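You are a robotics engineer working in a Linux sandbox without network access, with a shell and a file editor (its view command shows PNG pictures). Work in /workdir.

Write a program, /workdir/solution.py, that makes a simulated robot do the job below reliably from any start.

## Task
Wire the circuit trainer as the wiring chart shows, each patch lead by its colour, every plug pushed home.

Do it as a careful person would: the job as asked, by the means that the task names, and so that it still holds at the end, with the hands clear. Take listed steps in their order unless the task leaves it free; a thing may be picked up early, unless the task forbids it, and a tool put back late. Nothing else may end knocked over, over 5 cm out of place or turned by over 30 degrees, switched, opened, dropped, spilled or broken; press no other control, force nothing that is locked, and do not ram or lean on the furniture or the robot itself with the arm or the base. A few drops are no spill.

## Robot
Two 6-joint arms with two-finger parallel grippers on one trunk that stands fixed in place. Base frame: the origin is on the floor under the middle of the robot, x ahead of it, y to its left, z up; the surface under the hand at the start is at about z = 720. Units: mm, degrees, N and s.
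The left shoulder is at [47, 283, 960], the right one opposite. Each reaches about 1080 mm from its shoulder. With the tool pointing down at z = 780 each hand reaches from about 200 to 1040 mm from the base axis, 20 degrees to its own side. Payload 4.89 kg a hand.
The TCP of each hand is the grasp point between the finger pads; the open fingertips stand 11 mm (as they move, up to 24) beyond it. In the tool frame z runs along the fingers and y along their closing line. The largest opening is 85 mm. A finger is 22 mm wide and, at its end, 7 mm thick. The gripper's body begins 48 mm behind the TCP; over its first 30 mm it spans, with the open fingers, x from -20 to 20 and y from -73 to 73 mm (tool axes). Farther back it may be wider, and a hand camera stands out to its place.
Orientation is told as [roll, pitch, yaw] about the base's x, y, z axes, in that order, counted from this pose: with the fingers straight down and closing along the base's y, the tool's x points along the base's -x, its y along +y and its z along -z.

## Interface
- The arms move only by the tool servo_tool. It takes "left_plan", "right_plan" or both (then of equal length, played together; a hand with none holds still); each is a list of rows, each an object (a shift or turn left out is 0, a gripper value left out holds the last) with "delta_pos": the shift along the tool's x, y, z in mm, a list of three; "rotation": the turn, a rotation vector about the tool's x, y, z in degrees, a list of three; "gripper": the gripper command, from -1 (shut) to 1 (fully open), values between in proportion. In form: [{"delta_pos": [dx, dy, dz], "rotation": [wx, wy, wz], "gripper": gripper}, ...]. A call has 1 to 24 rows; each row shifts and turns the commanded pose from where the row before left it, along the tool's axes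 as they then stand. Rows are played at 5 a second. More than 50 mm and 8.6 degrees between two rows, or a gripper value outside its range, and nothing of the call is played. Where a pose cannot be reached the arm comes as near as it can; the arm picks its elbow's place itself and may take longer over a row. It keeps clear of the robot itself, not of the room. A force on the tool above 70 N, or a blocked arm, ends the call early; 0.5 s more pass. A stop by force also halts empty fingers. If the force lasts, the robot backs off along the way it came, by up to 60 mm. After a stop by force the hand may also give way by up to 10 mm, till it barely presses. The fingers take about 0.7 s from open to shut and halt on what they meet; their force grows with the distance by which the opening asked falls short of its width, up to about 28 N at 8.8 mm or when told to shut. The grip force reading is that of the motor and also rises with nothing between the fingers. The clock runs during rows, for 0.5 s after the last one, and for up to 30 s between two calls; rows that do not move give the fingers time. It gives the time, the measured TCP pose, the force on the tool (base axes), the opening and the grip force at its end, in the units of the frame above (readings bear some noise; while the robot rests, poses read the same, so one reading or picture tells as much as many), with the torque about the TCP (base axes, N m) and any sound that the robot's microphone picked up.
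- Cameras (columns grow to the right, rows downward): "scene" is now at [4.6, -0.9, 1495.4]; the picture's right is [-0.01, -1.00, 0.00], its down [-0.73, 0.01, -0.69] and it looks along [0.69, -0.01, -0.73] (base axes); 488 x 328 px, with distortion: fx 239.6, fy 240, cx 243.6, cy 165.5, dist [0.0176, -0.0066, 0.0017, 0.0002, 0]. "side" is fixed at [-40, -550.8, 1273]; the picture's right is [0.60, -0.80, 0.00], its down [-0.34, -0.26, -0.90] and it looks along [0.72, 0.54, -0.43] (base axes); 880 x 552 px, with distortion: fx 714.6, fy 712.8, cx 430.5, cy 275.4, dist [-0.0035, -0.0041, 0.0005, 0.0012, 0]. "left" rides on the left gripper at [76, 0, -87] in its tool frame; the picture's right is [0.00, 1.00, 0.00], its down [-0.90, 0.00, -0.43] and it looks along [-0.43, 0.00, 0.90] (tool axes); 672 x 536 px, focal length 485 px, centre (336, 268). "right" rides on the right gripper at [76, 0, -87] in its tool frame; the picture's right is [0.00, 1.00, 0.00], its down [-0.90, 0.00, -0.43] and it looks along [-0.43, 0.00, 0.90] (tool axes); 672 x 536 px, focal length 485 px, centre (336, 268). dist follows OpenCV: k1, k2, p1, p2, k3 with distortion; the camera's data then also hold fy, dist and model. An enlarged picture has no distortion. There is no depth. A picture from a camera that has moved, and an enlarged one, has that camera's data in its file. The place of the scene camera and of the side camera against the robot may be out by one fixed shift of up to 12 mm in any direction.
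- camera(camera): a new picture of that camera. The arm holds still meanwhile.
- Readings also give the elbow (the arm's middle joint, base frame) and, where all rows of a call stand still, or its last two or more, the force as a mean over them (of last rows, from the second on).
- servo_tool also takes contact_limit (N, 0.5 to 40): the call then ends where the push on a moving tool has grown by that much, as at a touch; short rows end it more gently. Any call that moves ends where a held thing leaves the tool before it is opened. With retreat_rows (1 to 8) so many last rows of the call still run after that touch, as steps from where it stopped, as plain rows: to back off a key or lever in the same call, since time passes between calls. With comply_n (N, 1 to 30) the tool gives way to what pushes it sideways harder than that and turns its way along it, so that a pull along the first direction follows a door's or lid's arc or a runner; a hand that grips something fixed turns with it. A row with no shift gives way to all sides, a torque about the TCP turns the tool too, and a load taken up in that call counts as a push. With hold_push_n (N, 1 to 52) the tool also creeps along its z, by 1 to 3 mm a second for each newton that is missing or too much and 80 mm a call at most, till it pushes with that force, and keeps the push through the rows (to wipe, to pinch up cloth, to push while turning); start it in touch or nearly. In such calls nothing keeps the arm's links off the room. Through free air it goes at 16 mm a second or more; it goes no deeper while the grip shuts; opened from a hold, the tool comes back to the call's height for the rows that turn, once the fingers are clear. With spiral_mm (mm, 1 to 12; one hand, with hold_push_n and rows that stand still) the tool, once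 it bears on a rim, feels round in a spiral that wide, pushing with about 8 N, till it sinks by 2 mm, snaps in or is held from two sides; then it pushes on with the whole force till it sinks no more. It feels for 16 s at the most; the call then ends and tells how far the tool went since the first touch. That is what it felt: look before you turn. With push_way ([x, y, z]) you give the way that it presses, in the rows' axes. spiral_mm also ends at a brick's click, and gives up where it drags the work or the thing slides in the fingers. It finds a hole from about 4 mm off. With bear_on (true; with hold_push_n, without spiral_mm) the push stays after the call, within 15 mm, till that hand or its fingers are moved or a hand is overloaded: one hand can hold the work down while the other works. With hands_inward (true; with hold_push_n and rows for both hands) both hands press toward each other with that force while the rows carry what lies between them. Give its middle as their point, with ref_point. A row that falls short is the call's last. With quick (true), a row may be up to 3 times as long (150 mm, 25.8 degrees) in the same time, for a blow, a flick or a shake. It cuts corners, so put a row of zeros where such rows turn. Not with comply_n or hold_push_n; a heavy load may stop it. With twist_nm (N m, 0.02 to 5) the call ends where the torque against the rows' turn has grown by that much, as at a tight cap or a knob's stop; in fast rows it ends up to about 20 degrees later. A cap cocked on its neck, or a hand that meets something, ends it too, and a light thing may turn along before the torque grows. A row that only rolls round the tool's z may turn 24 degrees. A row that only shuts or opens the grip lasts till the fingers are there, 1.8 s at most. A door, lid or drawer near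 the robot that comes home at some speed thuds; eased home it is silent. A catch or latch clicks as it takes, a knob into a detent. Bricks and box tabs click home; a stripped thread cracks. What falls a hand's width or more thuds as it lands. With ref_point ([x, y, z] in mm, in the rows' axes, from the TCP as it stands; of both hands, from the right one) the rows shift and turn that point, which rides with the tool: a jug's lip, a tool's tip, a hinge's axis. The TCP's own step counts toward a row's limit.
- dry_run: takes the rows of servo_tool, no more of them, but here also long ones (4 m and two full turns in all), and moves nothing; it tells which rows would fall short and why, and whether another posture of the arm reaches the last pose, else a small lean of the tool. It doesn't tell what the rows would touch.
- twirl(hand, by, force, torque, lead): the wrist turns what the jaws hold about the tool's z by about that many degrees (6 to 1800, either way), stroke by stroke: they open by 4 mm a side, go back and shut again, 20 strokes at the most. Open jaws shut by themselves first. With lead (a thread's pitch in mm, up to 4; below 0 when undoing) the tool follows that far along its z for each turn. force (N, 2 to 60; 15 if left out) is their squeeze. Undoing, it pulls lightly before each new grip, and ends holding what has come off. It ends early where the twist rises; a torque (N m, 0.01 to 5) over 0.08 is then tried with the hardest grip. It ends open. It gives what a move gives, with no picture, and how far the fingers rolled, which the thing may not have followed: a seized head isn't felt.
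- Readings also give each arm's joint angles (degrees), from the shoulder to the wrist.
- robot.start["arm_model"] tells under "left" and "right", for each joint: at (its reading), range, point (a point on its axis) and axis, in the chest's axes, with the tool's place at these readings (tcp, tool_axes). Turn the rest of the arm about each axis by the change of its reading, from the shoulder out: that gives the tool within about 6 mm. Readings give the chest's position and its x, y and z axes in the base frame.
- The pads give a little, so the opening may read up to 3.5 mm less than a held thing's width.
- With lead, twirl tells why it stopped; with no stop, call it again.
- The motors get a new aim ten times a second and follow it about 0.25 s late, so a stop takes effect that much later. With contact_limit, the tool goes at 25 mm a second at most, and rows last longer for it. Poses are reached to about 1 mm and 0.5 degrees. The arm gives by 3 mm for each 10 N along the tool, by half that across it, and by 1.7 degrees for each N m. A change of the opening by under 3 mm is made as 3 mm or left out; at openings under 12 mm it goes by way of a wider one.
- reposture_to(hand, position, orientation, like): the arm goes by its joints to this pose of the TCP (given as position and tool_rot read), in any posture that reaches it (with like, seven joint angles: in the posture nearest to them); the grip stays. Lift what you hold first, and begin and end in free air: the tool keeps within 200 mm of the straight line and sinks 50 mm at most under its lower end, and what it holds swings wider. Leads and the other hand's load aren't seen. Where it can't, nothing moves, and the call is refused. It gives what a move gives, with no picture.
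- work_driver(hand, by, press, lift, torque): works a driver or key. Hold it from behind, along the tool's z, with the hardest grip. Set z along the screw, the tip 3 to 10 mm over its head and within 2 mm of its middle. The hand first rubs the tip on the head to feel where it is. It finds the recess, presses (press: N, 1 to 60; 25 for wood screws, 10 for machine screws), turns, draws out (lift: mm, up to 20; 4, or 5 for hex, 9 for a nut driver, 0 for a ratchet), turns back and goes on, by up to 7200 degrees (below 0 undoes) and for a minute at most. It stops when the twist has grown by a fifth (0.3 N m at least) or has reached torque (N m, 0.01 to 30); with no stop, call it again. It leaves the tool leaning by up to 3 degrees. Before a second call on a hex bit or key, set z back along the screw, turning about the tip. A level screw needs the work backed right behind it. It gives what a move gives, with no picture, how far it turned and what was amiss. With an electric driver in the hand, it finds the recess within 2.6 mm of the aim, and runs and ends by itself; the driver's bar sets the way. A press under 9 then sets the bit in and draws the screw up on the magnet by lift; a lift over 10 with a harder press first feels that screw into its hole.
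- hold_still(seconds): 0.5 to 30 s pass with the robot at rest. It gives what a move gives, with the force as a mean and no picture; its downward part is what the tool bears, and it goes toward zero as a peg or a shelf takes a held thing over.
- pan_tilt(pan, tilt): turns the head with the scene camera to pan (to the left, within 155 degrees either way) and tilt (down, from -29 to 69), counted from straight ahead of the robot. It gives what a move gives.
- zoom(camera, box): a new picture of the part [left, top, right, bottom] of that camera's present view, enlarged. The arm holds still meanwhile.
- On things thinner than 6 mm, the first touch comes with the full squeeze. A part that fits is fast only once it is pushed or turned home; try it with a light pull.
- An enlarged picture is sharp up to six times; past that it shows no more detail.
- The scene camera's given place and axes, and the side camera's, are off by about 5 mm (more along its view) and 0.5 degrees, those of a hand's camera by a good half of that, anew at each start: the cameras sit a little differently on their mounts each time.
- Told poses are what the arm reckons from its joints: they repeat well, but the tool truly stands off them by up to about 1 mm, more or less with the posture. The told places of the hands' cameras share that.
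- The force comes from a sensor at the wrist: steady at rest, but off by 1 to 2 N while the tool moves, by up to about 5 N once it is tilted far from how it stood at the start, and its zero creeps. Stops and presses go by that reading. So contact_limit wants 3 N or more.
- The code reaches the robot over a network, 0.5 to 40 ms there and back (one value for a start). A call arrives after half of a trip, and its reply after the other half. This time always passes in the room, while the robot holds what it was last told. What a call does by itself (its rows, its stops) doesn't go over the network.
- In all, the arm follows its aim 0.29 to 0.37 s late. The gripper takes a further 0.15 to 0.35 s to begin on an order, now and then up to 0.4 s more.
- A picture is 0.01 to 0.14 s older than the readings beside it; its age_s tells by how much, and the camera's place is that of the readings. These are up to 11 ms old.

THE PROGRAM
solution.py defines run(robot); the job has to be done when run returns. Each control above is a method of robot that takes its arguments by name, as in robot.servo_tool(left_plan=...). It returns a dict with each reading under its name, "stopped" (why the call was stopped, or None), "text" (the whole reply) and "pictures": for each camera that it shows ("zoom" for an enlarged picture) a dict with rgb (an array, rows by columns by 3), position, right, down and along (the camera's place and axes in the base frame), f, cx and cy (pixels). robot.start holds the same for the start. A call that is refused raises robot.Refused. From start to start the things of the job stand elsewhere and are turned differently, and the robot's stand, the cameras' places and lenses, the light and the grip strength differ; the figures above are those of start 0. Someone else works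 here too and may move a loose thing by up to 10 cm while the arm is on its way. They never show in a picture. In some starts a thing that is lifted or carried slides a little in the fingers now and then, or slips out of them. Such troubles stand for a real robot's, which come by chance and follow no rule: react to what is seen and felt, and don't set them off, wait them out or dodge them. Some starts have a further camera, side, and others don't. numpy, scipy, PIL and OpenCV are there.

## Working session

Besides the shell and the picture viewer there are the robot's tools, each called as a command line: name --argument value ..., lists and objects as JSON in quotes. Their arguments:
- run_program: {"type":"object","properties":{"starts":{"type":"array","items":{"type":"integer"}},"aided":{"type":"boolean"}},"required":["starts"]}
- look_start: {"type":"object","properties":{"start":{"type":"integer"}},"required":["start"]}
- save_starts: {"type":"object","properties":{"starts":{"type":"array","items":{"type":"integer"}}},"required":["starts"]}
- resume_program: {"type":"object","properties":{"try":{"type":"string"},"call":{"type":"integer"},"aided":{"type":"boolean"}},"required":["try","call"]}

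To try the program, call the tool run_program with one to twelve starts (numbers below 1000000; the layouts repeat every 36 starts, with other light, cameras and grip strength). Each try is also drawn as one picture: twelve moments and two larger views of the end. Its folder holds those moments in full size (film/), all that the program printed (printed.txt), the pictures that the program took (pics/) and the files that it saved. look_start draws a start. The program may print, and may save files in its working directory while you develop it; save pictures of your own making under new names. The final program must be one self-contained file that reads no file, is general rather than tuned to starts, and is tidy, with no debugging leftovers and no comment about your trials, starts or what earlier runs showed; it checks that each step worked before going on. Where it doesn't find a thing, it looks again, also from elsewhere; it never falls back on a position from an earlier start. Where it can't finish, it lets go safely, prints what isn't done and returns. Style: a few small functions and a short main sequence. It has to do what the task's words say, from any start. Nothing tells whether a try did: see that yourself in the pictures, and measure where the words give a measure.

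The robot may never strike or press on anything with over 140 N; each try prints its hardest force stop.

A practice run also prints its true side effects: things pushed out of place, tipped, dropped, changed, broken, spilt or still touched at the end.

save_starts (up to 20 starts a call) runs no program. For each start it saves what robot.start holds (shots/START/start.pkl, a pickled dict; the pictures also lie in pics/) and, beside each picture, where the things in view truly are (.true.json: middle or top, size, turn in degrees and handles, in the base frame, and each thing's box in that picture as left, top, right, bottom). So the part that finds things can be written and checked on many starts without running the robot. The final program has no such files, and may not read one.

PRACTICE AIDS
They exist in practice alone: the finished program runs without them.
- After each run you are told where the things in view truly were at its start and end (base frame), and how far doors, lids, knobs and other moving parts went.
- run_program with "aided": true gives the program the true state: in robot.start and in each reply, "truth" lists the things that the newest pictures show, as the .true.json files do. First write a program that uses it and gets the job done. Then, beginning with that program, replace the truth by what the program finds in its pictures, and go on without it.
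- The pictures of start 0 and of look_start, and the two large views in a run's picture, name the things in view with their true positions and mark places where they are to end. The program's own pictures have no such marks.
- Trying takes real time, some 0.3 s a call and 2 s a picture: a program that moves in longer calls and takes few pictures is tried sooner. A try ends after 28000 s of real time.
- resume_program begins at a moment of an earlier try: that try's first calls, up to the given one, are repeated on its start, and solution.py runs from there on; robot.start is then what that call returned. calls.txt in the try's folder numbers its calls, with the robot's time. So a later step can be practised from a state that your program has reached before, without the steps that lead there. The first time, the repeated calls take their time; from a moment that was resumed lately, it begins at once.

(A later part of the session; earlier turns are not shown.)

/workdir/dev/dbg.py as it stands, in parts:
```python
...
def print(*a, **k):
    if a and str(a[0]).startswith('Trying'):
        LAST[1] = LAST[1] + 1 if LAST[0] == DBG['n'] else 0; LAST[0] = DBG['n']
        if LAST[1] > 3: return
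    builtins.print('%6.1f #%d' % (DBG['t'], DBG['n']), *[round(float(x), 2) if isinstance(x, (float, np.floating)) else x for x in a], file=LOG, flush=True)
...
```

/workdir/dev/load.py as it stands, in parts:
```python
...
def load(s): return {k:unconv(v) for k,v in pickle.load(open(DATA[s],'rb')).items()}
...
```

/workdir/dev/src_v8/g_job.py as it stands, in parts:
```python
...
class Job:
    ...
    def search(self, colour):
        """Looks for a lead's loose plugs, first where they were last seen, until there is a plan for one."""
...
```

View /workdir/dev/b133.png

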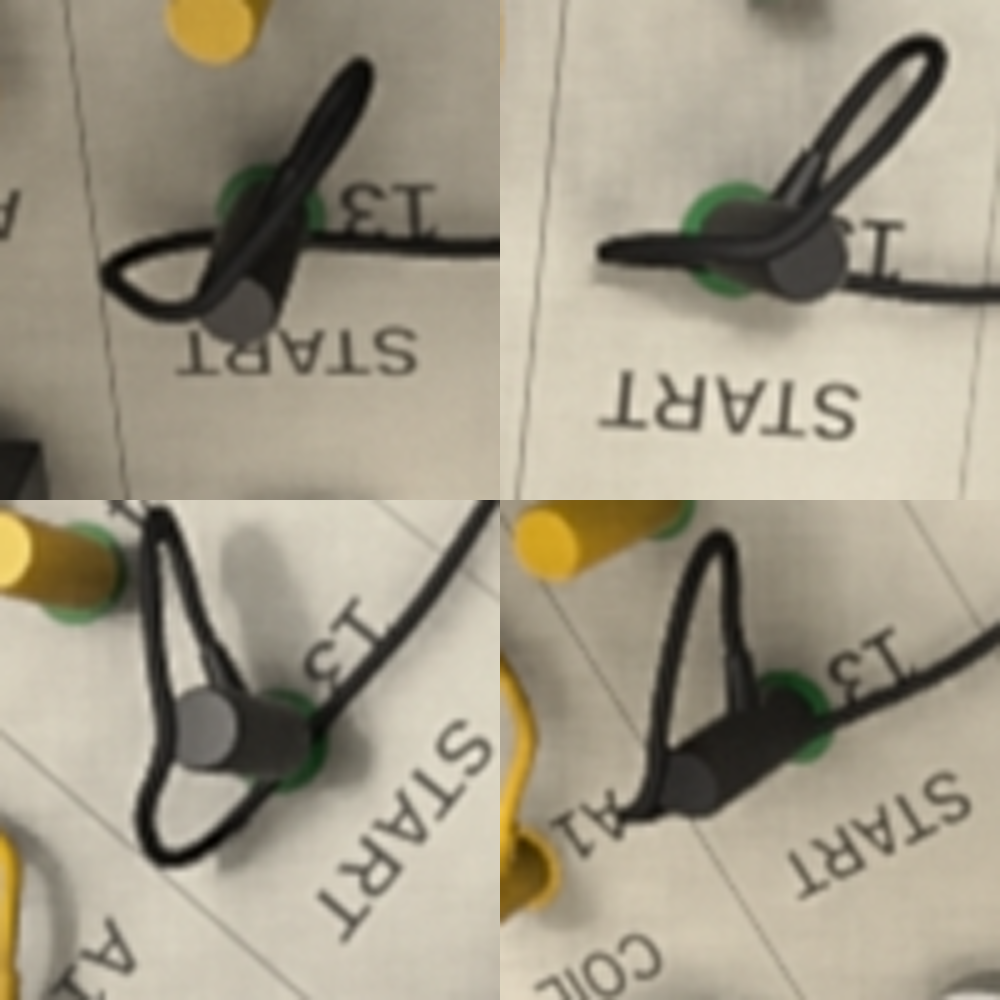

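```bash
cd /workdir && grep -h -B7 -A3 "passed its limit" runs/04[1-6]*/dbg.txt runs/039*/dbg.txt runs/035*/dbg.txt | cut -c1-130; grep -c "passed its limit" runs/*/dbg.txt | grep -v ":0"
```

```text
 296.7 #199     look e45 v44 [ 0.8 -0.2  0.6] ang 0 s0.85 
 490.9 #305     drift [ 2.2 -1.7  0.5]
 503.8 #311   set in 13 pecks 37 at -5.2 -0.3 depth 6.5 boot -9,-5,-0
 511.6 #315       force [-1.3 -3.5 -2. ] z 56.0 w 0.0
 520.3 #318       force [-4.   4.7 26.8] z 6.9 w 0.0
 521.6 #319       force [-2.6  2.9 32.4] z 6.8 w 0.0
 522.9 #320       heard : snap
 522.9 #320   STOP stopped in row 3 (left hand): the force on the tool passed its limit at 70 N (the readings are from after the s
 535.4 #334       stand L fill 0.23 s0.42 [-1.3  0.2  0.6]
 535.4 #334       stand 13 fill 1.00 s0.93 [ 0.  -0.3 -1. ]
 535.4 #334       stand 96 fill 1.00 s0.71 [-0.2 -0.7 -0.1]
--
1044.3 #674 e180 PANEL v133 home 14 95 96 A1 A2 L N  PROUD 13  
1048.4 #675       force [ 1.1  0.5 -0.8] z 194.9 w 0.0
1067.0 #678       force [-2.9 -0.6 17.8] z 1.4 w 0.0
1068.2 #679       force [-4.1 -0.6 22.5] z 1.0 w 0.0
1069.4 #680       force [-4.9 -0.8 27. ] z 0.7 w 0.0
1070.7 #681       force [-2.3 -1.  35.6] z 1.0 w 0.0
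1071.9 #682       force [-3.9 -1.2 41.9] z 1.1 w 0.0
1072.9 #683   STOP stopped in row 3 (right hand): the force on the tool passed its limit at 88 N (the readings are from after the 
1075.4 #685       force [-2.8 -1.3 14.3] z 0.3 w 0.0
1076.6 #686       force [-4.6 -2.  21. ] z 0.2 w 0.0
1077.9 #687       force [-3.8 -0.8 26.8] z 0.1 w 0.0
--
 865.2 #562     look e176 v114 [-0.3 -0.5 -0. ] ang 0 s0.96 
 870.0 #564       force [-1.  -1.5  0.1] z -84.3 w 12.7
 892.9 #571     look e177 v115 [-0.2  0.3 -0.1] ang 0 s0.75 
 903.2 #575   set in A2 pecks 1 at 1.4 -0.2 depth 9.1 boot -10,1,-0
 910.5 #579       force [0.3 0.7 0.7] z 56.7 w 0.0
 919.5 #582       force [-2.5 -3.  25.8] z 3.6 w 0.0
 920.8 #583       heard : snap
 920.8 #583   STOP stopped in row 3 (right hand): the force on the tool passed its limit at 70 N (the readings are from after the 
 923.2 #585       force [-2.5 -2.2 15.5] z -0.3 w 0.0
 924.4 #586       force [-2.  -2.3 22.2] z -0.3 w 0.0
 936.9 #600       stand L fill 1.00 s0.82 [-0.1  0.4 -2.3]
--
1088.8 #664     look e180 v124 [-0.   0.1  0.1] ang 0 s0.83 
1100.2 #668       heard : snap
1100.2 #668   set in A2 pecks 1 at 0.2 -1.2 depth 14.6 boot -10,-1,-0
1107.0 #672       force [ 0.3  0.2 -1.8] z 56.9 w 0.0
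1110.9 #674     drift [-1.4  0.9 -0.2]
1115.7 #675       force [ 0.3  1.5 14.5] z 1.3 w 0.0
1117.0 #676       force [-1.7  2.9 20.4] z 0.9 w 0.0
1118.2 #677   STOP stopped in row 3 (right hand): the force on the tool passed its limit at 79 N (the readings are from after the 
1120.7 #679       force [-0.9  2.1 10.4] z -0.7 w 0.0
1122.0 #680       force [-1.9  1.9 17.2] z -0.6 w 0.0
1123.2 #681       force [-2.6 -0.5 22. ] z -0.6 w 0.0
--
1126.8 #712       stand 14 fill 0.93 s0.84 [-0.2  0.2 -1.1]
1126.8 #712       stand A2 fill 1.00 s0.85 [-0.3  0.6  4. ]
1126.8 #712 e170 PANEL v128 home 13 14 95 96 A1 L  PROUD A2  
1130.5 #713       force [0.1 0.1 0.2] z 167.8 w 0.0
1151.7 #716       force [-0.9 -0.6 15.6] z 1.7 w 0.0
1153.0 #717       force [-2.5 -0.6 22.3] z 1.6 w 0.0
1154.3 #718       force [-3.  -0.9 26.3] z 1.6 w 0.0
1155.5 #719   STOP stopped in row 3 (right hand): the force on the tool passed its limit at 70 N (the readings are from after the 
1158.1 #721       force [-3.3 -1.7 12.5] z -0.4 w 0.0
1159.4 #722       force [-2.6 -2.  18.6] z -0.5 w 0.0
1175.5 #737       stand L fill 1.00 s0.90 [-0.1 -0.1 -2.2]
--
 779.2 #505 e136 PLAN r yellow -94,-266,-37 -> 14 lean 29 cost 3.0/2.5 tilt 61
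 786.2 #509     look e137 v100 [-0.   0.   0.3] ang 2 s0.84 
 791.5 #511       force [ 1.2 -3.7  0. ] z -78.5 w 12.9
 813.4 #520     look e138 v101 [0.2 0.  0.7] ang 1 s0.79 
 829.6 #527       heard : snap
 829.6 #527   set in 14 pecks 2 at 0.5 -0.0 depth 13.9 boot -10,1,-0
 836.9 #531       force [-0.9 -0.7 -1. ] z 56.6 w 0.0
 843.9 #534   STOP stopped in row 11 (right hand): the force on the tool passed its limit at 78 N (the readings are from after the
 846.5 #536       force [-1.7 -0.9 10.8] z 0.4 w 0.0
 847.8 #537       force [-1.4 -0.4 18.9] z 1.7 w 0.0
 849.1 #538       force [-1.2 -1.9 25.3] z 1.0 w 0.0
--
1220.7 #747       force [-2.5 -1.2 19.1] z 0.2 w 0.0
1222.0 #748       force [-3.7 -0.1 25.7] z 0.2 w 0.0
1223.3 #749       force [-3.3 -1.1 31.4] z 0.1 w 0.0
1236.7 #754       force [-2.8 -1.3 14.3] z 0.3 w 0.0
1238.0 #755       force [-2.8 -0.9 20.1] z 0.2 w 0.0
1239.2 #756       force [-3.9 -1.4 26.4] z 0.2 w 0.0
1240.5 #757       force [-2.8 -1.9 32.1] z 0.1 w 0.0
1253.5 #762   STOP stopped in row 11 (right hand): the force on the tool passed its limit at 92 N (the readings are from after the
1257.3 #765       force [-1.   0.9 15.9] z 0.3 w 0.0
1258.6 #766       force [-2.3  0.2 22.6] z 0.2 w 0.0
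1259.9 #767       force [-3.7 -1.  28.9] z 0.2 w 0.0
--
1669.6 #1120       force [0.3 0.4 0.7] z -74.7 w 12.7
1694.0 #1129     look e341 v215 [-2.  -0.6  1. ] ang 0 s0.38 
1704.0 #1133   set in 13 pecks 1 at 1.4 0.3 depth 9.9 boot -9,-4,-0
1711.2 #1137       force [ 1.3 -0.2  0.7] z 57.1 w 0.0
1718.7 #1140       force [-2.8  3.  21.9] z 5.3 w 0.0
1719.9 #1141       force [-3.7  3.8 26.3] z 4.6 w 0.0
1721.0 #1142       heard : snap
1721.0 #1142   STOP stopped in row 3 (left hand): the force on the tool passed its limit at 70 N (the readings are from after the 
1735.1 #1156       stand L fill 1.00 s0.84 [-0.5 -0.7 -1.3]
1735.1 #1156       stand 95 fill 0.97 s0.84 [-0.1 -0.3 -1.5]
1735.1 #1156       stand 13 fill 0.97 s0.91 [ 0.2 -0.6 -1.1]
runs/015_start5/dbg.txt:4
runs/018_start5/dbg.txt:1
runs/026_start68/dbg.txt:1
runs/026_start71/dbg.txt:1
runs/035_start88/dbg.txt:1
runs/039_start82/dbg.txt:2
runs/041_start92/dbg.txt:1
runs/041_start94/dbg.txt:1
runs/043_start103/dbg.txt:1
runs/046_start116/dbg.txt:1
runs/046_start125/dbg.txt:1
```

```bash
cd /workdir && awk 'NR>=60 && NR<=420 {printf "%s:%.1f%s ", $1,$2-p,substr($4,1,1)} {p=$2}' runs/047_start128/calls.txt; echo; ls runs/047_start128/pics | grep png | sort -n | head -120 | tr '\n' ' '; ls runs/047_start128/film
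```

```text
60:2.4s 61:0.1c 62:0.0d 63:2.0s 64:0.1c 65:0.0d 66:2.0s 67:0.0c 68:0.1d 69:2.0s 70:0.0c 71:1.9d 72:1.7s 73:0.0d 74:2.6s 75:4.3s 76:0.8s 77:1.2s 78:2.1s 79:0.1d 80:7.1s 81:7.0s 82:2.4s 83:1.4s 84:2.0s 85:6.1s 86:1.8s 87:0.0d 88:2.7s 89:0.0c 90:0.0d 91:2.0s 92:0.1c 93:0.0d 94:2.0s 95:0.0c 96:0.1d 97:2.0s 98:0.0c 99:4.3d 100:0.0d 101:2.6s 102:0.1c 103:0.0d 104:2.2s 105:0.0c 106:0.1d 107:1.8s 108:0.0c 109:2.1d 110:1.4s 111:0.1d 112:5.4s 113:0.0z 114:3.7s 115:1.2s 116:2.0s 117:0.0d 118:6.0s 119:4.7s 120:4.8s 121:4.7s 122:1.9s 123:0.0z 124:2.6s 125:1.2s 126:3.4s 127:3.0s 128:1.5s 129:2.0s 130:2.8s 131:1.2s 132:0.0d 133:3.7s 134:5.0s 135:1.2s 136:1.4s 137:3.7s 138:1.8s 139:0.1d 140:3.4s 141:0.0c 142:0.0d 143:1.8s 144:0.1c 145:0.0d 146:2.8s 147:0.0c 148:0.1d 149:2.0s 150:0.0c 151:1.9d 152:2.4s 153:0.1c 154:0.0d 155:1.8s 156:0.0c 157:0.1d 158:2.4s 159:0.0c 160:0.1d 161:1.8s 162:0.0c 163:1.2d 164:0.0d 165:2.3s 166:0.0c 167:0.0d 168:2.2s 169:0.1c 170:0.0d 171:2.2s 172:0.0c 173:1.9d 174:1.9s 175:0.0d 176:4.2s 177:0.0z 178:3.6s 179:1.2s 180:2.1s 181:0.0d 182:7.5s 183:5.3s 184:5.4s 185:5.2s 186:0.0z 187:2.6s 188:1.2s 189:5.2s 190:3.1s 191:1.0s 192:2.0s 193:2.8s 194:1.4s 195:0.0d 196:3.7s 197:4.8s 198:1.4s 199:2.0s 200:2.4s 201:1.8s 202:0.0d 203:1.8s 204:0.1c 205:0.0d 206:1.8s 207:0.0c 208:0.1d 209:2.8s 210:0.0c 211:0.1d 212:2.0s 213:0.0c 214:1.9d 215:3.8s 216:0.0d 217:3.4s 218:0.1c 219:0.0d 220:2.0s 221:0.0c 222:0.1d 223:2.2s 224:0.0c 225:0.1d 226:2.0s 227:0.0c 228:1.2d 229:1.4s 230:0.1d 231:5.4s 232:2.4s 233:0.0z 234:3.8s 235:1.2s 236:2.0s 237:0.1d 238:3.6s 239:1.9s 240:1.8s 241:2.2s 242:0.0z 243:2.6s 244:1.2s 245:3.6s 246:3.1s 247:1.4s 248:2.0s 249:2.6s 250:1.2s 251:0.0d 252:3.7s 253:5.1s 254:1.2s 255:1.2s 256:1.4s 257:3.6s 258:1.9s 259:0.0d 260:4.8s 261:0.0c 262:0.1d 263:1.8s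 264:0.0c 265:0.0d 266:2.9s 267:0.0c 268:0.0d 269:1.8s 270:0.1c 271:4.3s 272:0.1d 273:8.4s 274:4.6s 275:3.4s 276:3.0s 277:0.8s 278:6.7s 279:1.8s 280:0.0d 281:4.2s 282:0.1c 283:0.0d 284:1.8s 285:0.0c 286:0.1d 287:2.8s 288:0.0c 289:0.1d 290:1.8s 291:0.0c 292:2.0d 293:4.2s 294:0.0d 295:2.5s 296:0.0c 297:0.0d 298:1.8s 299:0.0c 300:0.1d 301:2.0s 302:0.0c 303:0.1d 304:2.0s 305:0.0c 306:3.1d 307:1.6s 308:0.0d 309:5.4s 310:0.9s 311:0.0z 312:3.4s 313:1.2s 314:0.9s 315:0.8s 316:0.8s 317:0.8s 318:1.3s 319:0.0d 320:6.4s 321:6.1s 322:3.0s 323:0.1z 324:2.6s 325:1.2s 326:3.8s 327:2.8s 328:1.0s 329:2.0s 330:2.2s 331:1.4s 332:0.1d 333:4.3s 334:4.8s 335:1.2s 336:1.4s 337:3.7s 338:1.8s 339:0.0d 340:5.3s 341:0.0c 342:0.0d 343:1.8s 344:0.1c 345:0.0d 346:2.8s 347:0.0c 348:0.1d 349:2.0s 350:0.0c 351:1.9d 352:2.8s 353:0.1c 354:0.0d 355:2.0s 356:0.0c 357:0.1d 358:2.2s 359:0.0c 360:0.1d 361:2.0s 362:0.0c 363:1.2d 364:1.6s 365:0.0d 366:2.8s 367:3.4s 368:1.3s 369:2.0s 370:0.2d 371:4.8s 372:3.3s 373:4.3s 374:2.5s 375:2.4s 376:1.4s 377:2.1s 378:7.2s 379:1.6s 380:0.0d 381:3.1s 382:0.0c 383:0.0d 384:1.8s 385:0.1c 386:0.0d 387:2.0s 388:0.0c 389:0.1d 390:2.0s 391:0.0c 392:1.2d 393:0.0d 394:2.6s 395:0.1c 396:0.0d 397:2.2s 398:0.0c 399:0.1d 400:1.8s 401:0.0c 402:1.5d 403:1.8s 404:0.1d 405:4.2s 406:0.0z 407:3.5s 408:1.2s 409:1.2s 410:2.0s 411:7.5s 412:1.8s 413:0.0d 414:3.6s 415:0.0c 416:0.1d 417:2.0s 418:0.0c 419:0.1d 420:2.8s 
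000_left.png 000_right.png 000_scene.png 000_side.png 004_zoom.png 007_left.png 011_left.png 014_left.png 018_left.png 022_left.png 025_left.png 031_right.png 035_right.png 038_right.png 042_right.png 046_right.png 049_right.png 053_right.png 056_right.png 059_right.png 063_right.png 066_right.png 072_left.png 075_left.png 079_left.png 082_left.png 107_left.png 111_left.png 114_left.png 117_left.png 122_left.png 125_left.png 128_left.png 134_zoom.png 147_zoom.png 169_left.png 172_left.png 175_left.png 178_left.png 181_left.png 185_left.png 188_left.png 191_left.png 195_left.png 199_left.png 202_left.png 207_zoom.png 218_zoom.png 239_left.png 242_left.png 245_left.png 248_left.png 254_right.png 257_right.png 260_right.png 263_right.png 269_zoom.png 279_zoom.png 300_right.png 303_right.png 306_right.png 309_right.png 323_right.png 326_right.png 329_right.png 332_right.png 337_left.png 341_left.png 344_left.png 347_left.png 353_zoom.png 366_zoom.png 385_left.png 388_left.png 391_left.png 395_left.png 398_left.png 401_left.png 404_left.png 407_left.png 428_left.png 431_left.png 434_left.png 437_left.png 442_left.png 445_left.png 448_left.png 453_zoom.png 463_left.png 466_left.png 469_left.png 472_left.png 475_left.png 478_left.png 481_left.png 484_left.png 489_zoom.png 501_zoom.png 520_left.png 523_left.png 526_left.png 529_left.png 532_left.png 535_left.png 538_left.png 541_left.png 547_right.png 550_right.png 553_right.png 556_right.png 560_right.png 563_right.png 566_right.png 589_right.png 592_right.png 595_right.png 598_right.png 602_right.png 605_right.png 608_right.png 00_0s.png
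01_45s.png
02_85s.png
03_149s.png
04_236s.png
05_371s.png
06_522s.png
07_725s.png
08_901s.png
09_1112s.png
10_1304s.png
11_1529s.png
```

```bash
cd /workdir && awk 'NR>=420 {printf "%s:%.1f%s ", $1,$2-p,substr($4,1,1)} {p=$2}' runs/047_start128/calls.txt | sed -E 's/[0-9]+:[0-9.]+d [0-9]+:[0-9.]+s [0-9]+:[0-9.]+c /L/g'; echo; ls runs/047_start128/pics | grep png | sort -n | tail -20 | tr '\n' ' '
```

```text
420:2.8s 421:0.0c LLLLL437:1.3d 438:1.6s 439:0.1d 440:5.2s 441:0.0z 442:3.5s 443:1.2s 444:2.0s 445:0.0d 446:5.6s 447:3.2s 448:3.3s 449:3.2s 450:3.2s 451:2.5s 452:0.0z 453:2.5s 454:1.3s 455:3.5s 456:3.0s 457:1.2s 458:2.1s 459:2.4s 460:1.4s 461:0.1d 462:3.7s 463:4.8s 464:1.2s 465:1.4s 466:3.6s 467:1.8s LLLLLLLL492:0.2d 493:3.0s LLLL506:2.5d LLL516:2.7d 517:1.6s 518:0.0d 519:2.6s 520:3.4s 521:1.3s 522:2.0s 523:0.2d 524:4.5s 525:2.7s 526:2.7s 527:2.7s 528:2.7s 529:3.7s 530:2.4s 531:1.2s 532:2.0s 533:6.7s 534:1.6s LLLL547:1.1d LLL557:2.4d 558:1.6s 559:0.0d 560:2.4s 561:0.1z 562:3.6s 563:1.2s 564:2.0s 565:0.1d 566:5.4s 567:3.3s 568:3.3s 569:3.6s 570:0.0z 571:2.6s 572:1.3s 573:3.0s 574:3.2s 575:1.2s 576:2.1s 577:3.0s 578:1.2s 579:0.1d 580:4.4s 581:4.8s 582:1.2s 583:1.4s 584:3.7s 585:1.6s LLLLLLLL610:1.4d LLL620:1.8d 621:1.8s 622:0.0d 623:2.8s 624:4.5s 625:0.8s 626:1.4s 627:2.0s 628:0.3d 629:7.3s 630:7.7s 631:2.6s 632:2.4s 633:1.5s 634:2.0s 635:7.0s 636:1.7s LLLL649:0.9d LLL659:1.4d 660:1.6s 661:0.0d 662:3.5s 663:0.0z 664:3.4s 665:1.2s 666:2.1s 667:0.0d 668:5.6s 669:2.9s 670:2.9s 671:2.9s 672:2.9s 673:3.2s 674:0.0z 675:2.6s 676:1.2s 677:3.0s 678:0.8s 679:1.2s 680:2.4s 681:0.9s 682:1.2s 683:2.8s 684:3.0s 685:1.2s 686:2.0s 687:2.2s 688:1.4s 689:0.1d 690:3.6s 691:5.0s 692:1.2s 693:1.4s 694:3.7s 695:1.6s LLLLLLLL720:1.6d 721:3.3s 722:0.0d 723:1.6s 724:0.0d 725:5.6s 726:2.4s 727:0.0z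 728:3.4s 729:1.2s 730:2.0s 731:0.1d 732:5.2s 733:2.3s 734:2.0s 735:2.1s 736:2.3s 737:2.0s 738:2.1s 739:2.2s 740:2.2s 741:2.3s 742:0.0z 743:2.5s 744:1.2s 745:4.3s 746:3.0s 747:1.6s 748:2.1s 749:2.8s 750:1.4s 751:0.0d 752:3.7s 753:4.8s 754:1.2s 755:1.4s 756:3.7s 757:1.8s LLLL770:2.0d 771:3.8s LLLL784:1.2d 785:1.4s 786:0.0d 787:4.2s 788:0.1z 789:3.4s 790:1.2s 791:2.0s 792:0.3d 793:4.6s 794:2.7s 795:2.7s 796:2.7s 797:2.7s 798:4.9s 799:2.4s 800:1.2s 801:2.0s 802:7.5s 803:1.6s LLLL816:1.0d LLL826:1.5d 827:1.8s 828:0.0d 829:4.0s 830:0.0z 831:3.5s 832:1.4s 833:2.0s 834:0.1d 835:5.9s 836:5.0s 837:4.9s 838:5.0s 839:5.0s 840:1.8s 841:0.1z 842:2.6s 843:1.2s 844:3.6s 845:3.1s 846:1.0s 847:2.0s 848:3.0s 849:1.2s 850:0.0d 851:4.4s 852:4.8s 853:1.2s 854:1.2s 855:1.4s 856:3.7s 857:1.8s LLLL870:3.7s 871:0.1d 872:9.5s 873:4.8s 874:1.2s 875:1.2s 876:1.4s 877:1.1s 878:0.1d 879:5.1s 880:4.8s 881:1.2s 882:1.2s 883:1.5s 884:1.1s 885:0.0d 886:6.9s 887:4.8s 888:1.2s 889:1.6s 890:1.2s 891:1.2s 892:1.3s 893:1.2s 894:1.4s 895:1.1s 896:0.0d 897:7.2s 898:5.1s 899:1.2s 900:1.4s 901:1.1s 902:0.0d 903:9.7s 904:5.1s 905:1.2s 906:1.4s 907:1.1s 908:0.0d 909:5.5s 910:4.8s 911:1.2s 912:1.4s 913:1.1s 914:0.1d 915:9.7s 916:5.0s 917:1.2s 918:1.2s 919:1.4s 920:1.1s 921:0.1d 922:12.3s 923:4.8s 924:1.3s 925:1.4s 926:3.6s 927:1.8s LLLL940:1.9d 941:4.2s 
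839_right.png 842_right.png 847_zoom.png 866_right.png 869_right.png 872_right.png 875_right.png 879_right.png 882_right.png 885_right.png 890_zoom.png 902_zoom.png 921_right.png 924_right.png 927_right.png 930_right.png 993_right.png 996_right.png 999_right.png 1003_right.png 
```

```bash
cd /workdir && cat > solution.py <<'E'
def run(robot):
    print(robot.start["text"][:900])
    for side in ("left", "right"):
        robot.camera(camera=side)
E
python - <<'E'
import cv2,numpy as np,json
ims=[]
for c in ([600,-10,785.],[556,105,785.]):
  row=[]
  for n in (921,924,927,930):
    im=cv2.imread(f'/workdir/runs/047_start128/pics/{n}_right.png'); j=json.load(open(f'/workdir/runs/047_start128/pics/{n}_right.json'))
    P=np.array(c)-j['position']; x,y,z=[P@np.array(j[k]) for k in ('right','down','along')]
    f=j.get('f',485); u,v=int(336+f*x/z),int(268+f*y/z)
    row.append(cv2.resize(im[v-50:v+50,u-50:u+50],None,fx=3.5,fy=3.5,interpolation=cv2.INTER_CUBIC))
  ims.append(np.hstack(row))
cv2.imwrite('/workdir/dev/b128.png',np.vstack(ims))
E
```

```text
(no output)
```

resume_program --try "047_start128" --call 889

```text
start 128: the program ran to its end; ended at 1413 s after 2 calls; force stops 1, the hardest at 120 N; side effects: none; picture: runs/048_start128/film.png
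truly, at the start (base frame, mm): red patch lead middle [641.0, 331.0, 741.0]; red patch plug middle [673.0, 385.0, 757.0], turned -90.0 degrees; red patch plug middle [701.0, 324.0, 735.0], turned 5.0 degrees; black patch lead middle [656.0, 244.0, 740.0]; black patch plug middle [736.0, 303.0, 726.0], turned -6.0 degrees; black patch plug middle [757.0, 181.0, 726.0], turned -14.0 degrees; yellow patch lead middle [711.0, -127.0, 783.0]; yellow patch plug middle [737.0, -138.0, 726.0], turned -1.0 degrees; yellow patch plug middle [717.0, -189.0, 735.0], turned 25.0 degrees; blue patch lead middle [650.0, -261.0, 738.0]; blue patch plug middle [703.0, -222.0, 735.0], turned 2.0 degrees; blue patch plug middle [653.0, -314.0, 735.0], turned 90.0 degrees; circuit trainer middle [618.0, 50.0, 778.0], turned -90.0 degrees; trainer kit board middle [563.0, 50.0, 733.0], turned -90.0 degrees; wiring chart middle [881.0, 109.0, 853.0], turned -90.0 degrees
truly, at the end (base frame, mm): red patch lead middle [609.0, 165.0, 780.0]; red patch plug middle [600.0, 175.0, 783.0], turned -41.0 degrees; red patch plug middle [600.0, 105.0, 783.0], turned 169.0 degrees; black patch lead middle [594.0, 112.0, 785.0]; black patch plug middle [556.0, 105.0, 783.0], turned -95.0 degrees; black patch plug middle [600.0, -10.0, 783.0], turned 158.0 degrees; yellow patch lead middle [527.0, 18.0, 765.0]; yellow patch plug middle [600.0, -75.0, 783.0], turned 169.0 degrees; yellow patch plug middle [556.0, -10.0, 783.0], turned -95.0 degrees; blue patch lead middle [575.0, 2.0, 795.0]; blue patch plug middle [556.0, 175.0, 783.0], turned 4.0 degrees; blue patch plug middle [556.0, -75.0, 783.0], turned -67.0 degrees; circuit trainer middle [618.0, 50.0, 778.0], turned -90.0 degrees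; trainer kit board middle [563.0, 50.0, 733.0], turned -90.0 degrees; wiring chart middle [881.0, 109.0, 853.0], turned -90.0 degrees
t: 1412.9
left_position: [397.5, 518.7, 1059.2]
left_tool_rot: [-0.4, 0.0, 0.3]
left_force: [-0.3, -0.5, 0.6]
left_torque: [0.06, -0.03, -0.01]
left_width: 84.8
left_gripper_force: 0.1
left_joint angles: [-38.9, -22.4, 0.0, 120.0, 97.2, 89.8, -38.6]
left_elbow: [-62.1, 312.9, 1353.1]
right_position: [600.1, -8.7, 831.5]
right_tool_rot: [0.4, 0.0, -45.0]
right_force: [-1.2, -1.3, 12.5]
right_torque: [-0.01, 0.01, 0.01]
right_width: 0.0
right_gripper_force: 26.7
right_joint angles: [25.8, 35.8, 0.0, 90.5, 126.6, 89.9, 70.9]
right_elbow: [281.1, -304.9, 1305.0]
right joints allow a turn about the tool's z of: [100.0, -240.0]
chest position: [-0.5, -0.1, 960.1]
chest axes: [[1.0, 0.0, 0.0005], [0.0, 1.0, 0.0], [-0.0005, 0.0, 1.0]]
head pan, tilt: [0.1, 48.0]
stops so far: 1, the hardest at 120 N
stopped in row 3 (right hand): the force on the tool passed its limit at 120 N (the readings are
```

save_starts --starts '[128,133,116,125]'

```text
shots/128: start.pkl, pics/000_scene.true.json, pics/000_right.true.json, pics/000_left.true.json, pics/000_side.true.json
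shots/133: start.pkl, pics/000_scene.true.json, pics/000_right.true.json, pics/000_left.true.json, pics/000_side.true.json
shots/116: start.pkl, pics/000_scene.true.json, pics/000_right.true.json, pics/000_left.true.json, pics/000_side.true.json
shots/125: start.pkl, pics/000_scene.true.json, pics/000_right.true.json, pics/000_left.true.json, pics/000_side.true.json
```

View /workdir/dev/b128.png

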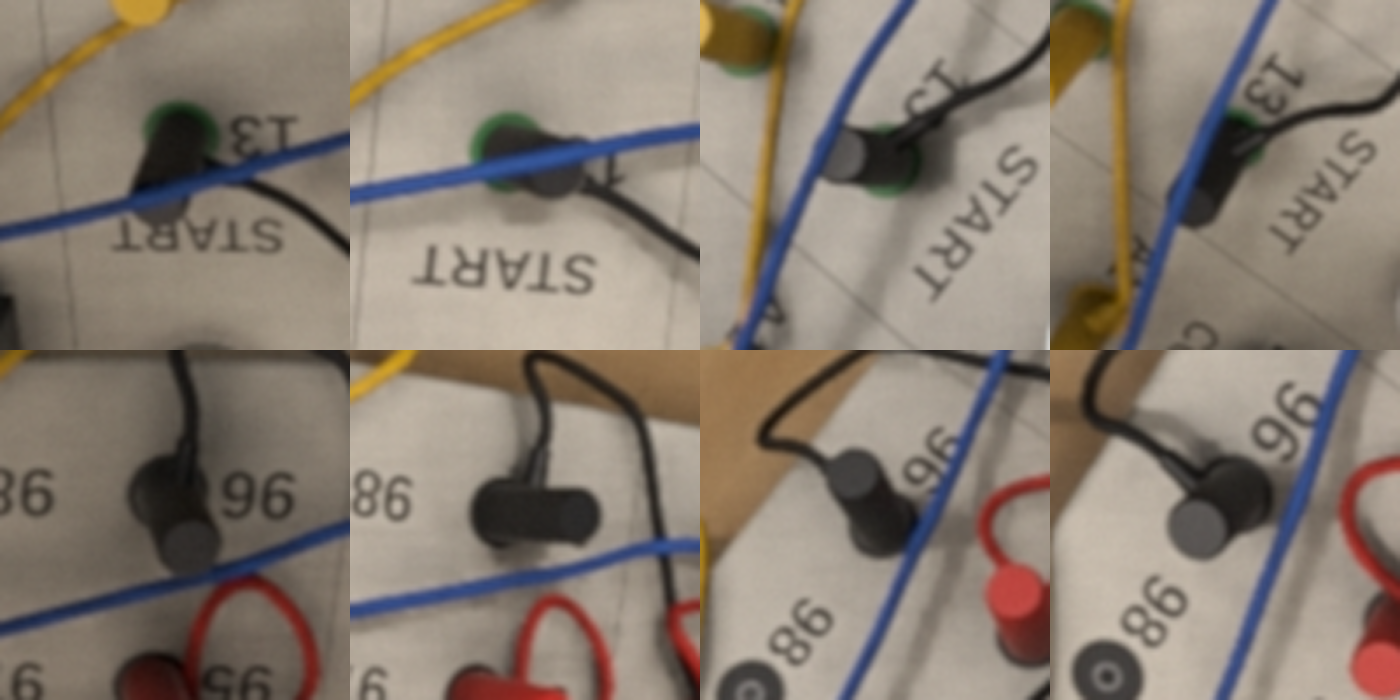

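```bash
cd /workdir; cat > solution.py <<'E'
def show(r):
    print(r["t"], r["right_position"], r["right_force"], r["right_torque"], r["right_width"], (r["stopped"] or "")[:90], r["text"].split("heard")[1][:20] if "heard" in r["text"] else "")
def run(robot):
    show(robot.start)
    robot.zoom(camera="right", box=[216, 250, 456, 490])
    for i in range(36):
        r = robot.servo_tool(right_plan=[{"delta_pos": [0, 0, 3 if i < 6 else 0.6]}])
        show(r)
        if i in (5, 10, 15, 20, 25, 30, 35) or r["stopped"]:
            robot.zoom(camera="right", box=[216, 250, 456, 490])
            robot.zoom(camera="side", box=[330, 300, 480, 400])
E
python - <<'E'
import json,numpy as np
j=json.load(open('/workdir/runs/047_start128/pics/000_side.json')); print(j)
P=np.array([600,-10,800])-j['position']; x,y,z=[P@np.array(j[k]) for k in ('right','down','along')]
print(j['cx']+j['f']*x/z, j['cy']+j['f']*y/z)
E
```

```text
{'position': [261.2, 639.4, 1439.6], 'right': [-0.8539, -0.5204, 0.0], 'down': [-0.3794, 0.6225, -0.6845], 'along': [0.3562, -0.5845, -0.729], 'f': 740.3, 'cx': 430.5, 'cy': 275.4, 'fy': 738.5, 'dist': [-0.0035, -0.0041, 0.0005, 0.0012, 0], 'model': 'radial', 'age_s': 0.076}
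467.76031335448664 202.64629244204622
```

```bash
cd /workdir && cat > dev/presses.py <<'E'
import re,glob,sys,numpy as np
P=[]
for pat in sys.argv[1:]:
  for f in sorted(glob.glob(f'/workdir/runs/{pat}_*/dbg.txt')):
    cur=[];last=-9;snap=False
    for l in open(f):
        m=re.match(r'\s*([\d.]+) #(\d+)\s+force \[(.*)\] z (\S+) w (\S+)',l)
        if 'snap' in l and cur and int(re.search(r'#(\d+)',l)[1])-last<=1: snap=True
        if m and float(m[5])<0.5 and float(m[4])<20 and float(m[3].split()[2])>10:
            n=int(m[2])
            if n-last>2: cur=[]; P.append((f.split('/')[3],n,cur))
            cur.append((float(m[3].split()[2]),float(m[4]),snap)); last=n; snap=False
print(len(P))
fin=np.array([c[-1][1] for _,_,c in P]); print('final',np.histogram(fin,np.arange(-1.55,2.6,0.2)))
first=np.array([c[0][1] for _,_,c in P]); print('first',np.histogram(first,np.arange(-1.55,9,0.5)))
for r,n,c in P:
    if 0.6<c[0][1]<3.3 or c[-1][1]>0.6: print(r,n,' '.join('%.0f/%.1f%s'%(a,b,'*'*s) for a,b,s in c))
E
python dev/presses.py 043 046
```

```text
395
final (array([ 0,  0,  8, 51, 65, 93, 82, 43, 33, 13,  0,  1,  1,  1,  1,  2,  0,
        0,  0,  0]), array([-1.55, -1.35, -1.15, -0.95, -0.75, -0.55, -0.35, -0.15,  0.05,
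        0.25,  0.45,  0.65,  0.85,  1.05,  1.25,  1.45,  1.65,  1.85,
        2.05,  2.25,  2.45]))
first (array([  1,  71, 145,  60,  15,  16,  11,   6,   3,   6,  24,  30,   7,
         0,   0,   0,   0,   0,   0,   0,   0]), array([-1.55, -1.05, -0.55, -0.05,  0.45,  0.95,  1.45,  1.95,  2.45,
        2.95,  3.45,  3.95,  4.45,  4.95,  5.45,  5.95,  6.45,  6.95,
        7.45,  7.95,  8.45,  8.95]))
043_start101 465 15/1.3 18/-0.7* 24/-0.7
043_start102 627 19/1.0 20/-0.4*
043_start103 408 21/2.3 22/-0.6*
043_start103 477 16/1.1 19/-0.2
043_start103 582 26/3.6
043_start103 678 17/2.0 17/-0.1* 23/-0.1
043_start106 431 17/2.0 20/-0.1*
043_start106 547 14/1.5 17/-0.0 25/-0.0
043_start106 702 16/1.1 19/-0.1
043_start109 303 17/0.8 23/-0.1
043_start109 592 17/2.1 24/2.0 31/1.9 35/1.7 41/1.3*
043_start109 910 18/1.2 19/0.2 26/-0.1
043_start109 930 21/2.5 20/0.1
043_start109 948 16/1.5 22/1.4 30/0.9 33/-0.0
043_start110 348 22/2.9 19/-0.9*
043_start111 280 17/1.3 20/-0.0
043_start111 1389 19/3.9 20/1.8 26/1.3 31/0.8*
043_start111 1452 14/1.2 20/1.1 25/0.8 30/0.3
043_start112 303 15/1.6 18/-0.3* 23/-0.4
043_start112 439 15/1.2 19/-0.3
043_start112 600 19/2.5 20/-0.3*
043_start112 710 15/1.3 18/-0.4*
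043_start114 450 20/1.7 22/0.1*
043_start114 505 21/2.4 22/-0.0*
043_start114 575 16/1.7 20/0.3 27/0.2
043_start114 739 15/0.8 20/0.7 27/0.6 33/0.4
043_start134 524 20/1.6 24/1.3 28/-0.4*
043_start134 618 19/2.1 20/-0.5*
046_start115 210 15/1.4 18/-0.1*
046_start115 323 16/1.7 20/-0.1*
046_start115 760 24/1.4 20/0.1 25/0.1
046_start116 426 16/0.9 20/0.1
046_start116 675 14/1.3 20/0.9
046_start118 106 22/3.2 21/-0.4*
046_start118 322 16/1.5 19/-0.5*
046_start118 523 24/4.9 26/3.2 31/1.7* 38/1.7 44/1.6
046_start119 360 15/1.1 18/-0.3 26/-0.4
046_start119 655 15/1.1 18/-0.4
046_start121 340 12/0.8 17/-0.3 23/-0.3
046_start123 261 15/0.7 18/-0.6
046_start123 441 16/1.5 20/-0.1*
046_start125 649 21/3.6 22/1.9 26/1.3* 32/1.3 38/1.2
046_start125 716 16/1.7 22/1.6 26/1.6
046_start146 109 16/1.2 21/-0.2
046_start146 444 17/1.2 18/-0.4
046_start148 784 17/1.5 19/-0.3*
046_start148 889 13/0.8 16/-0.4 22/-0.5
```

```bash
cd /workdir && for x in "043_start109 592" "043_start111 1389" "046_start118 523" "046_start125 649" "043_start114 739"; do set -- $x; echo "== $x"; grep -B4 -A16 " #$2 " runs/$1/dbg.txt | grep -v "look\|drift" | cut -c1-100 | grep -v "stand .* -[0-9.]* *\]"; done; grep -A60 "#7[45][0-9] " runs/046_start118/dbg.txt | grep force | head -30 | cut -c1-80
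```

```text
== 043_start109 592
 869.2 #573       force [-2.4  0.3 -0.2] z -74.1 w 12.7
 902.2 #585   set in 95 pecks 1 at 0.4 -0.0 depth 11.8 boot -9,-4,-0
 908.9 #589       force [ 0.5  0.7 -1.4] z 56.7 w 0.0
 917.0 #592       force [-0.7  1.2 17.4] z 2.1 w 0.0
 918.3 #593       force [-0.6  1.5 23.6] z 2.0 w 0.0
 919.6 #594       force [-2.   2.1 30.6] z 1.9 w 0.0
 920.9 #595       force [-2.9  2.4 34.6] z 1.7 w 0.0
 922.2 #596       heard : snap
 922.2 #596       force [-1.4  1.7 40.6] z 1.3 w 0.0
 936.4 #610       stand 95 fill 1.00 s0.75 [0.5 0.2 0.1]
 936.4 #610 e143 PANEL v106 home 13 95 96 L    
 947.8 #622 e152 blue v110+4 @60,290 
 947.8 #622 e153 yellow v110+4 @60,290 
 959.8 #636 e155 blue v114+4 @61,-291 67,-381,-43 pin -9,-4,-2 s0.91  | 110,-274,-38 pin -4,-9,0 s0.
 959.8 #636 e156 yellow v114+4 @61,-291 55,-240,-10 pin 0,0,-10 s0.84  | 55,-195,-10 pin -0,0,-10 s0
== 043_start111 1389
2259.8 #1370       force [-0.5 -1.6  0.2] z -78.9 w 12.8
2297.3 #1382   set in N pecks 1 at 1.1 -0.5 depth 9.6 boot -10,-1,0
2304.3 #1386       force [-0.5 -0.4 -1.9] z 56.7 w 0.0
2313.1 #1389       force [-1.8 -2.3 18.7] z 3.9 w 0.0
2314.4 #1390       force [-2.6 -2.8 20.3] z 1.8 w 0.0
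2315.7 #1391       force [-2.9 -4.  25.9] z 1.3 w 0.0
2317.0 #1392       heard : snap
2317.0 #1392       force [-3.6 -4.3 30.9] z 0.8 w 0.0
2331.7 #1406 e224 PANEL v183 home 13 14 95 96 A1 A2 L N    slid -51,-28,20
2335.9 #1407       force [-0.8 -0.8 -0.5] z 197.7 w 0.0
2351.3 #1410       force [-1.5 -1.9 11.2] z -0.1 w 0.0
2352.6 #1411       force [-1.9 -3.  16. ] z -0.6 w 0.0
== 046_start118 523
 763.3 #501       force [0.6 0.3 0. ] z -75.0 w 12.9
 795.4 #516   set in 14 pecks 1 at 0.7 -0.4 depth 7.3 boot -10,-3,-0
 802.5 #520       force [ 1.3 -1.1 -0.3] z 56.7 w 0.0
 811.4 #523       force [-3.2 -3.1 24.4] z 4.9 w 0.0
 812.6 #524       force [-3.5 -3.1 25.8] z 3.2 w 0.0
 813.9 #525       heard : snap
 813.9 #525       force [-5.1 -4.7 31. ] z 1.7 w 0.0
 815.1 #526       force [-4.6 -3.8 37.5] z 1.7 w 0.0
 816.4 #527       force [-4.2 -3.5 43.9] z 1.6 w 0.0
 833.3 #542 e139 PANEL v105 home 13 14 95 96 A1 L    
 844.9 #554 e148 blue v109+4 @75,-341 37,-384,-46 pin -9,4,0 s0.90  | 57,-291,-9 pin -0,1,-10 s0.83 
 844.9 #555 e150 PLAN r blue 57,-291,-9 -> A2 lean 0 cost 3.5/0.7 tilt 6
== 046_start125 649
 981.5 #628       force [ 0.7 -2.3  0.5] z -78.4 w 12.9
1019.0 #642   set in A2 pecks 2 at -0.3 0.7 depth 9.7 boot -7,7,0
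1026.8 #646       force [-0.5 -0.3 -1.4] z 57.0 w 0.0
1036.2 #649       force [-4.7 -0.8 21.1] z 3.6 w 0.0
1037.5 #650       force [-3.8 -0.8 22.3] z 1.9 w 0.0
1038.8 #651       heard : snap
1038.8 #651       force [-1.4 -1.1 25.9] z 1.3 w 0.0
1040.1 #652       force [-3.2 -1.6 32.3] z 1.3 w 0.0
1041.4 #653       force [-2.6 -1.7 38. ] z 1.2 w 0.0
1058.5 #668       stand 14 fill 0.93 s0.87 [-0.2  0.4  0.2]
1058.5 #668       stand A2 fill 1.00 s0.85 [-0.   0.5  3.9]
1058.5 #668 e158 PANEL v120 home 13 14 95 96 A1 A2 L    
1070.2 #680 e167 blue v124+4 @83,-269 84,-269,-35 pin -0,10,-1 s0.86 
1070.2 #681 e169 PLAN r blue 84,-269,-35 -> None slack 73 cost 15.7/7.7 tilt 0
1082.2 #687       force [-0.5 -0.2  2.6] z -78.3 w 2.7
== 043_start114 739
1119.7 #721       force [ 1.  -1.5  1. ] z -69.8 w 12.9
1158.6 #732   set in N pecks 1 at 1.2 -0.1 depth 7.3 boot -9,5,0
1165.6 #736       force [ 0.9  0.7 -0.6] z 57.1 w 0.0
1174.1 #739       heard : snap
1174.1 #739       force [-0.7 -4.2 14.7] z 0.8 w 0.0
1175.4 #740       force [-1.2 -4.2 20.5] z 0.7 w 0.0
1176.7 #741       force [-1.3 -2.7 27. ] z 0.6 w 0.0
1178.0 #742       force [-2.3 -3.5 32.9] z 0.4 w 0.0
1192.0 #756 e186 PANEL v128 home 13 14 95 96 A1 A2 L N    
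1196.1 #757       force [ 1.1 -0.8  0.9] z 194.3 w 0.0
1210.9 #760       force [-1.2 -1.2 12.5] z 0.6 w 0.0
1212.1 #761       force [-1.  -1.  18.3] z 0.5 w 0.0
1213.4 #762       force [-2.3 -1.5 24.7] z 0.4 w 0.0
```

```bash
cd /workdir && awk 'NR>=60 && NR<300 {printf "%s:%.1f%s ", $1,$2-p,substr($4,1,1)} {p=$2}' runs/047_start133/calls.txt | sed -E 's/[0-9]+:[0-9.]+d [0-9]+:[0-9.]+s [0-9]+:[0-9.]+c /L/g'; echo; ls runs/047_start133/pics | grep png | sort -n | sed -n 20,80p | tr '\n' ' '; sed -i 's/\[330, 300, 480, 400\]/[418, 160, 518, 230]/' solution.py
```

```text
60:2.8s 61:0.1c LLL71:3.9d LLL81:4.0d 82:1.6s 83:0.1d 84:5.4s 85:1.5s 86:0.0z 87:3.8s 88:1.5s 89:0.8s 90:0.9s 91:0.9s 92:1.5s 93:0.0d 94:6.8s 95:6.2s 96:0.0z 97:2.7s 98:1.2s 99:4.0s 100:3.3s 101:1.2s 102:2.1s 103:2.4s 104:1.3s 105:0.0d 106:2.6s 107:4.9s 108:1.2s 109:1.3s 110:1.5s 111:3.7s 112:1.6s 113:0.1d 114:5.5s 115:0.8s 116:0.0c LLLLLLL138:1.1d 139:1.7s 140:0.0d 141:3.4s 142:3.7s 143:1.3s 144:2.1s 145:0.2d 146:7.0s 147:7.1s 148:2.5s 149:2.5s 150:1.5s 151:2.0s 152:7.2s 153:1.6s LLLLLLLL178:1.4d 179:1.6s 180:0.1d 181:4.6s 182:0.0z 183:3.5s 184:1.5s 185:2.1s 186:0.2d 187:4.5s 188:2.2s 189:2.3s 190:4.2s 191:2.5s 192:1.5s 193:2.0s 194:7.2s 195:1.6s LLLLLLLL220:1.3d 221:1.9s 222:0.0d 223:3.7s 224:0.0z 225:3.7s 226:1.3s 227:1.7s 228:2.1s 229:7.3s 230:1.8s LLLLLLLL255:1.5d 256:1.9s 257:0.0d 258:3.7s 259:0.0z 260:3.7s 261:1.2s 262:2.1s 263:0.0d 264:6.0s 265:5.4s 266:5.5s 267:4.0s 268:0.0z 269:2.7s 270:1.3s 271:3.8s 272:3.0s 273:1.2s 274:2.1s 275:2.6s 276:1.5s 277:0.0d 278:4.2s 279:4.9s 280:1.2s 281:1.3s 282:1.3s 283:1.2s 284:1.7s 285:3.7s 286:1.7s LLLL299:1.9d 
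058_right.png 062_right.png 065_right.png 071_left.png 075_left.png 078_left.png 081_left.png 086_left.png 089_left.png 093_left.png 101_zoom.png 115_zoom.png 139_left.png 143_left.png 146_left.png 149_left.png 153_left.png 156_left.png 159_left.png 162_left.png 185_left.png 188_left.png 191_left.png 194_left.png 198_left.png 201_left.png 204_left.png 207_left.png 213_zoom.png 231_left.png 234_left.png 237_left.png 240_left.png 243_left.png 247_left.png 250_left.png 253_left.png 258_zoom.png 268_left.png 272_left.png 275_left.png 278_left.png 281_left.png 284_left.png 287_left.png 290_left.png 296_zoom.png 306_zoom.png 329_left.png 332_left.png 335_left.png 338_left.png 341_left.png 345_left.png 348_left.png 351_left.png 356_zoom.png 367_zoom.png 386_left.png 390_left.png 393_left.png 
```

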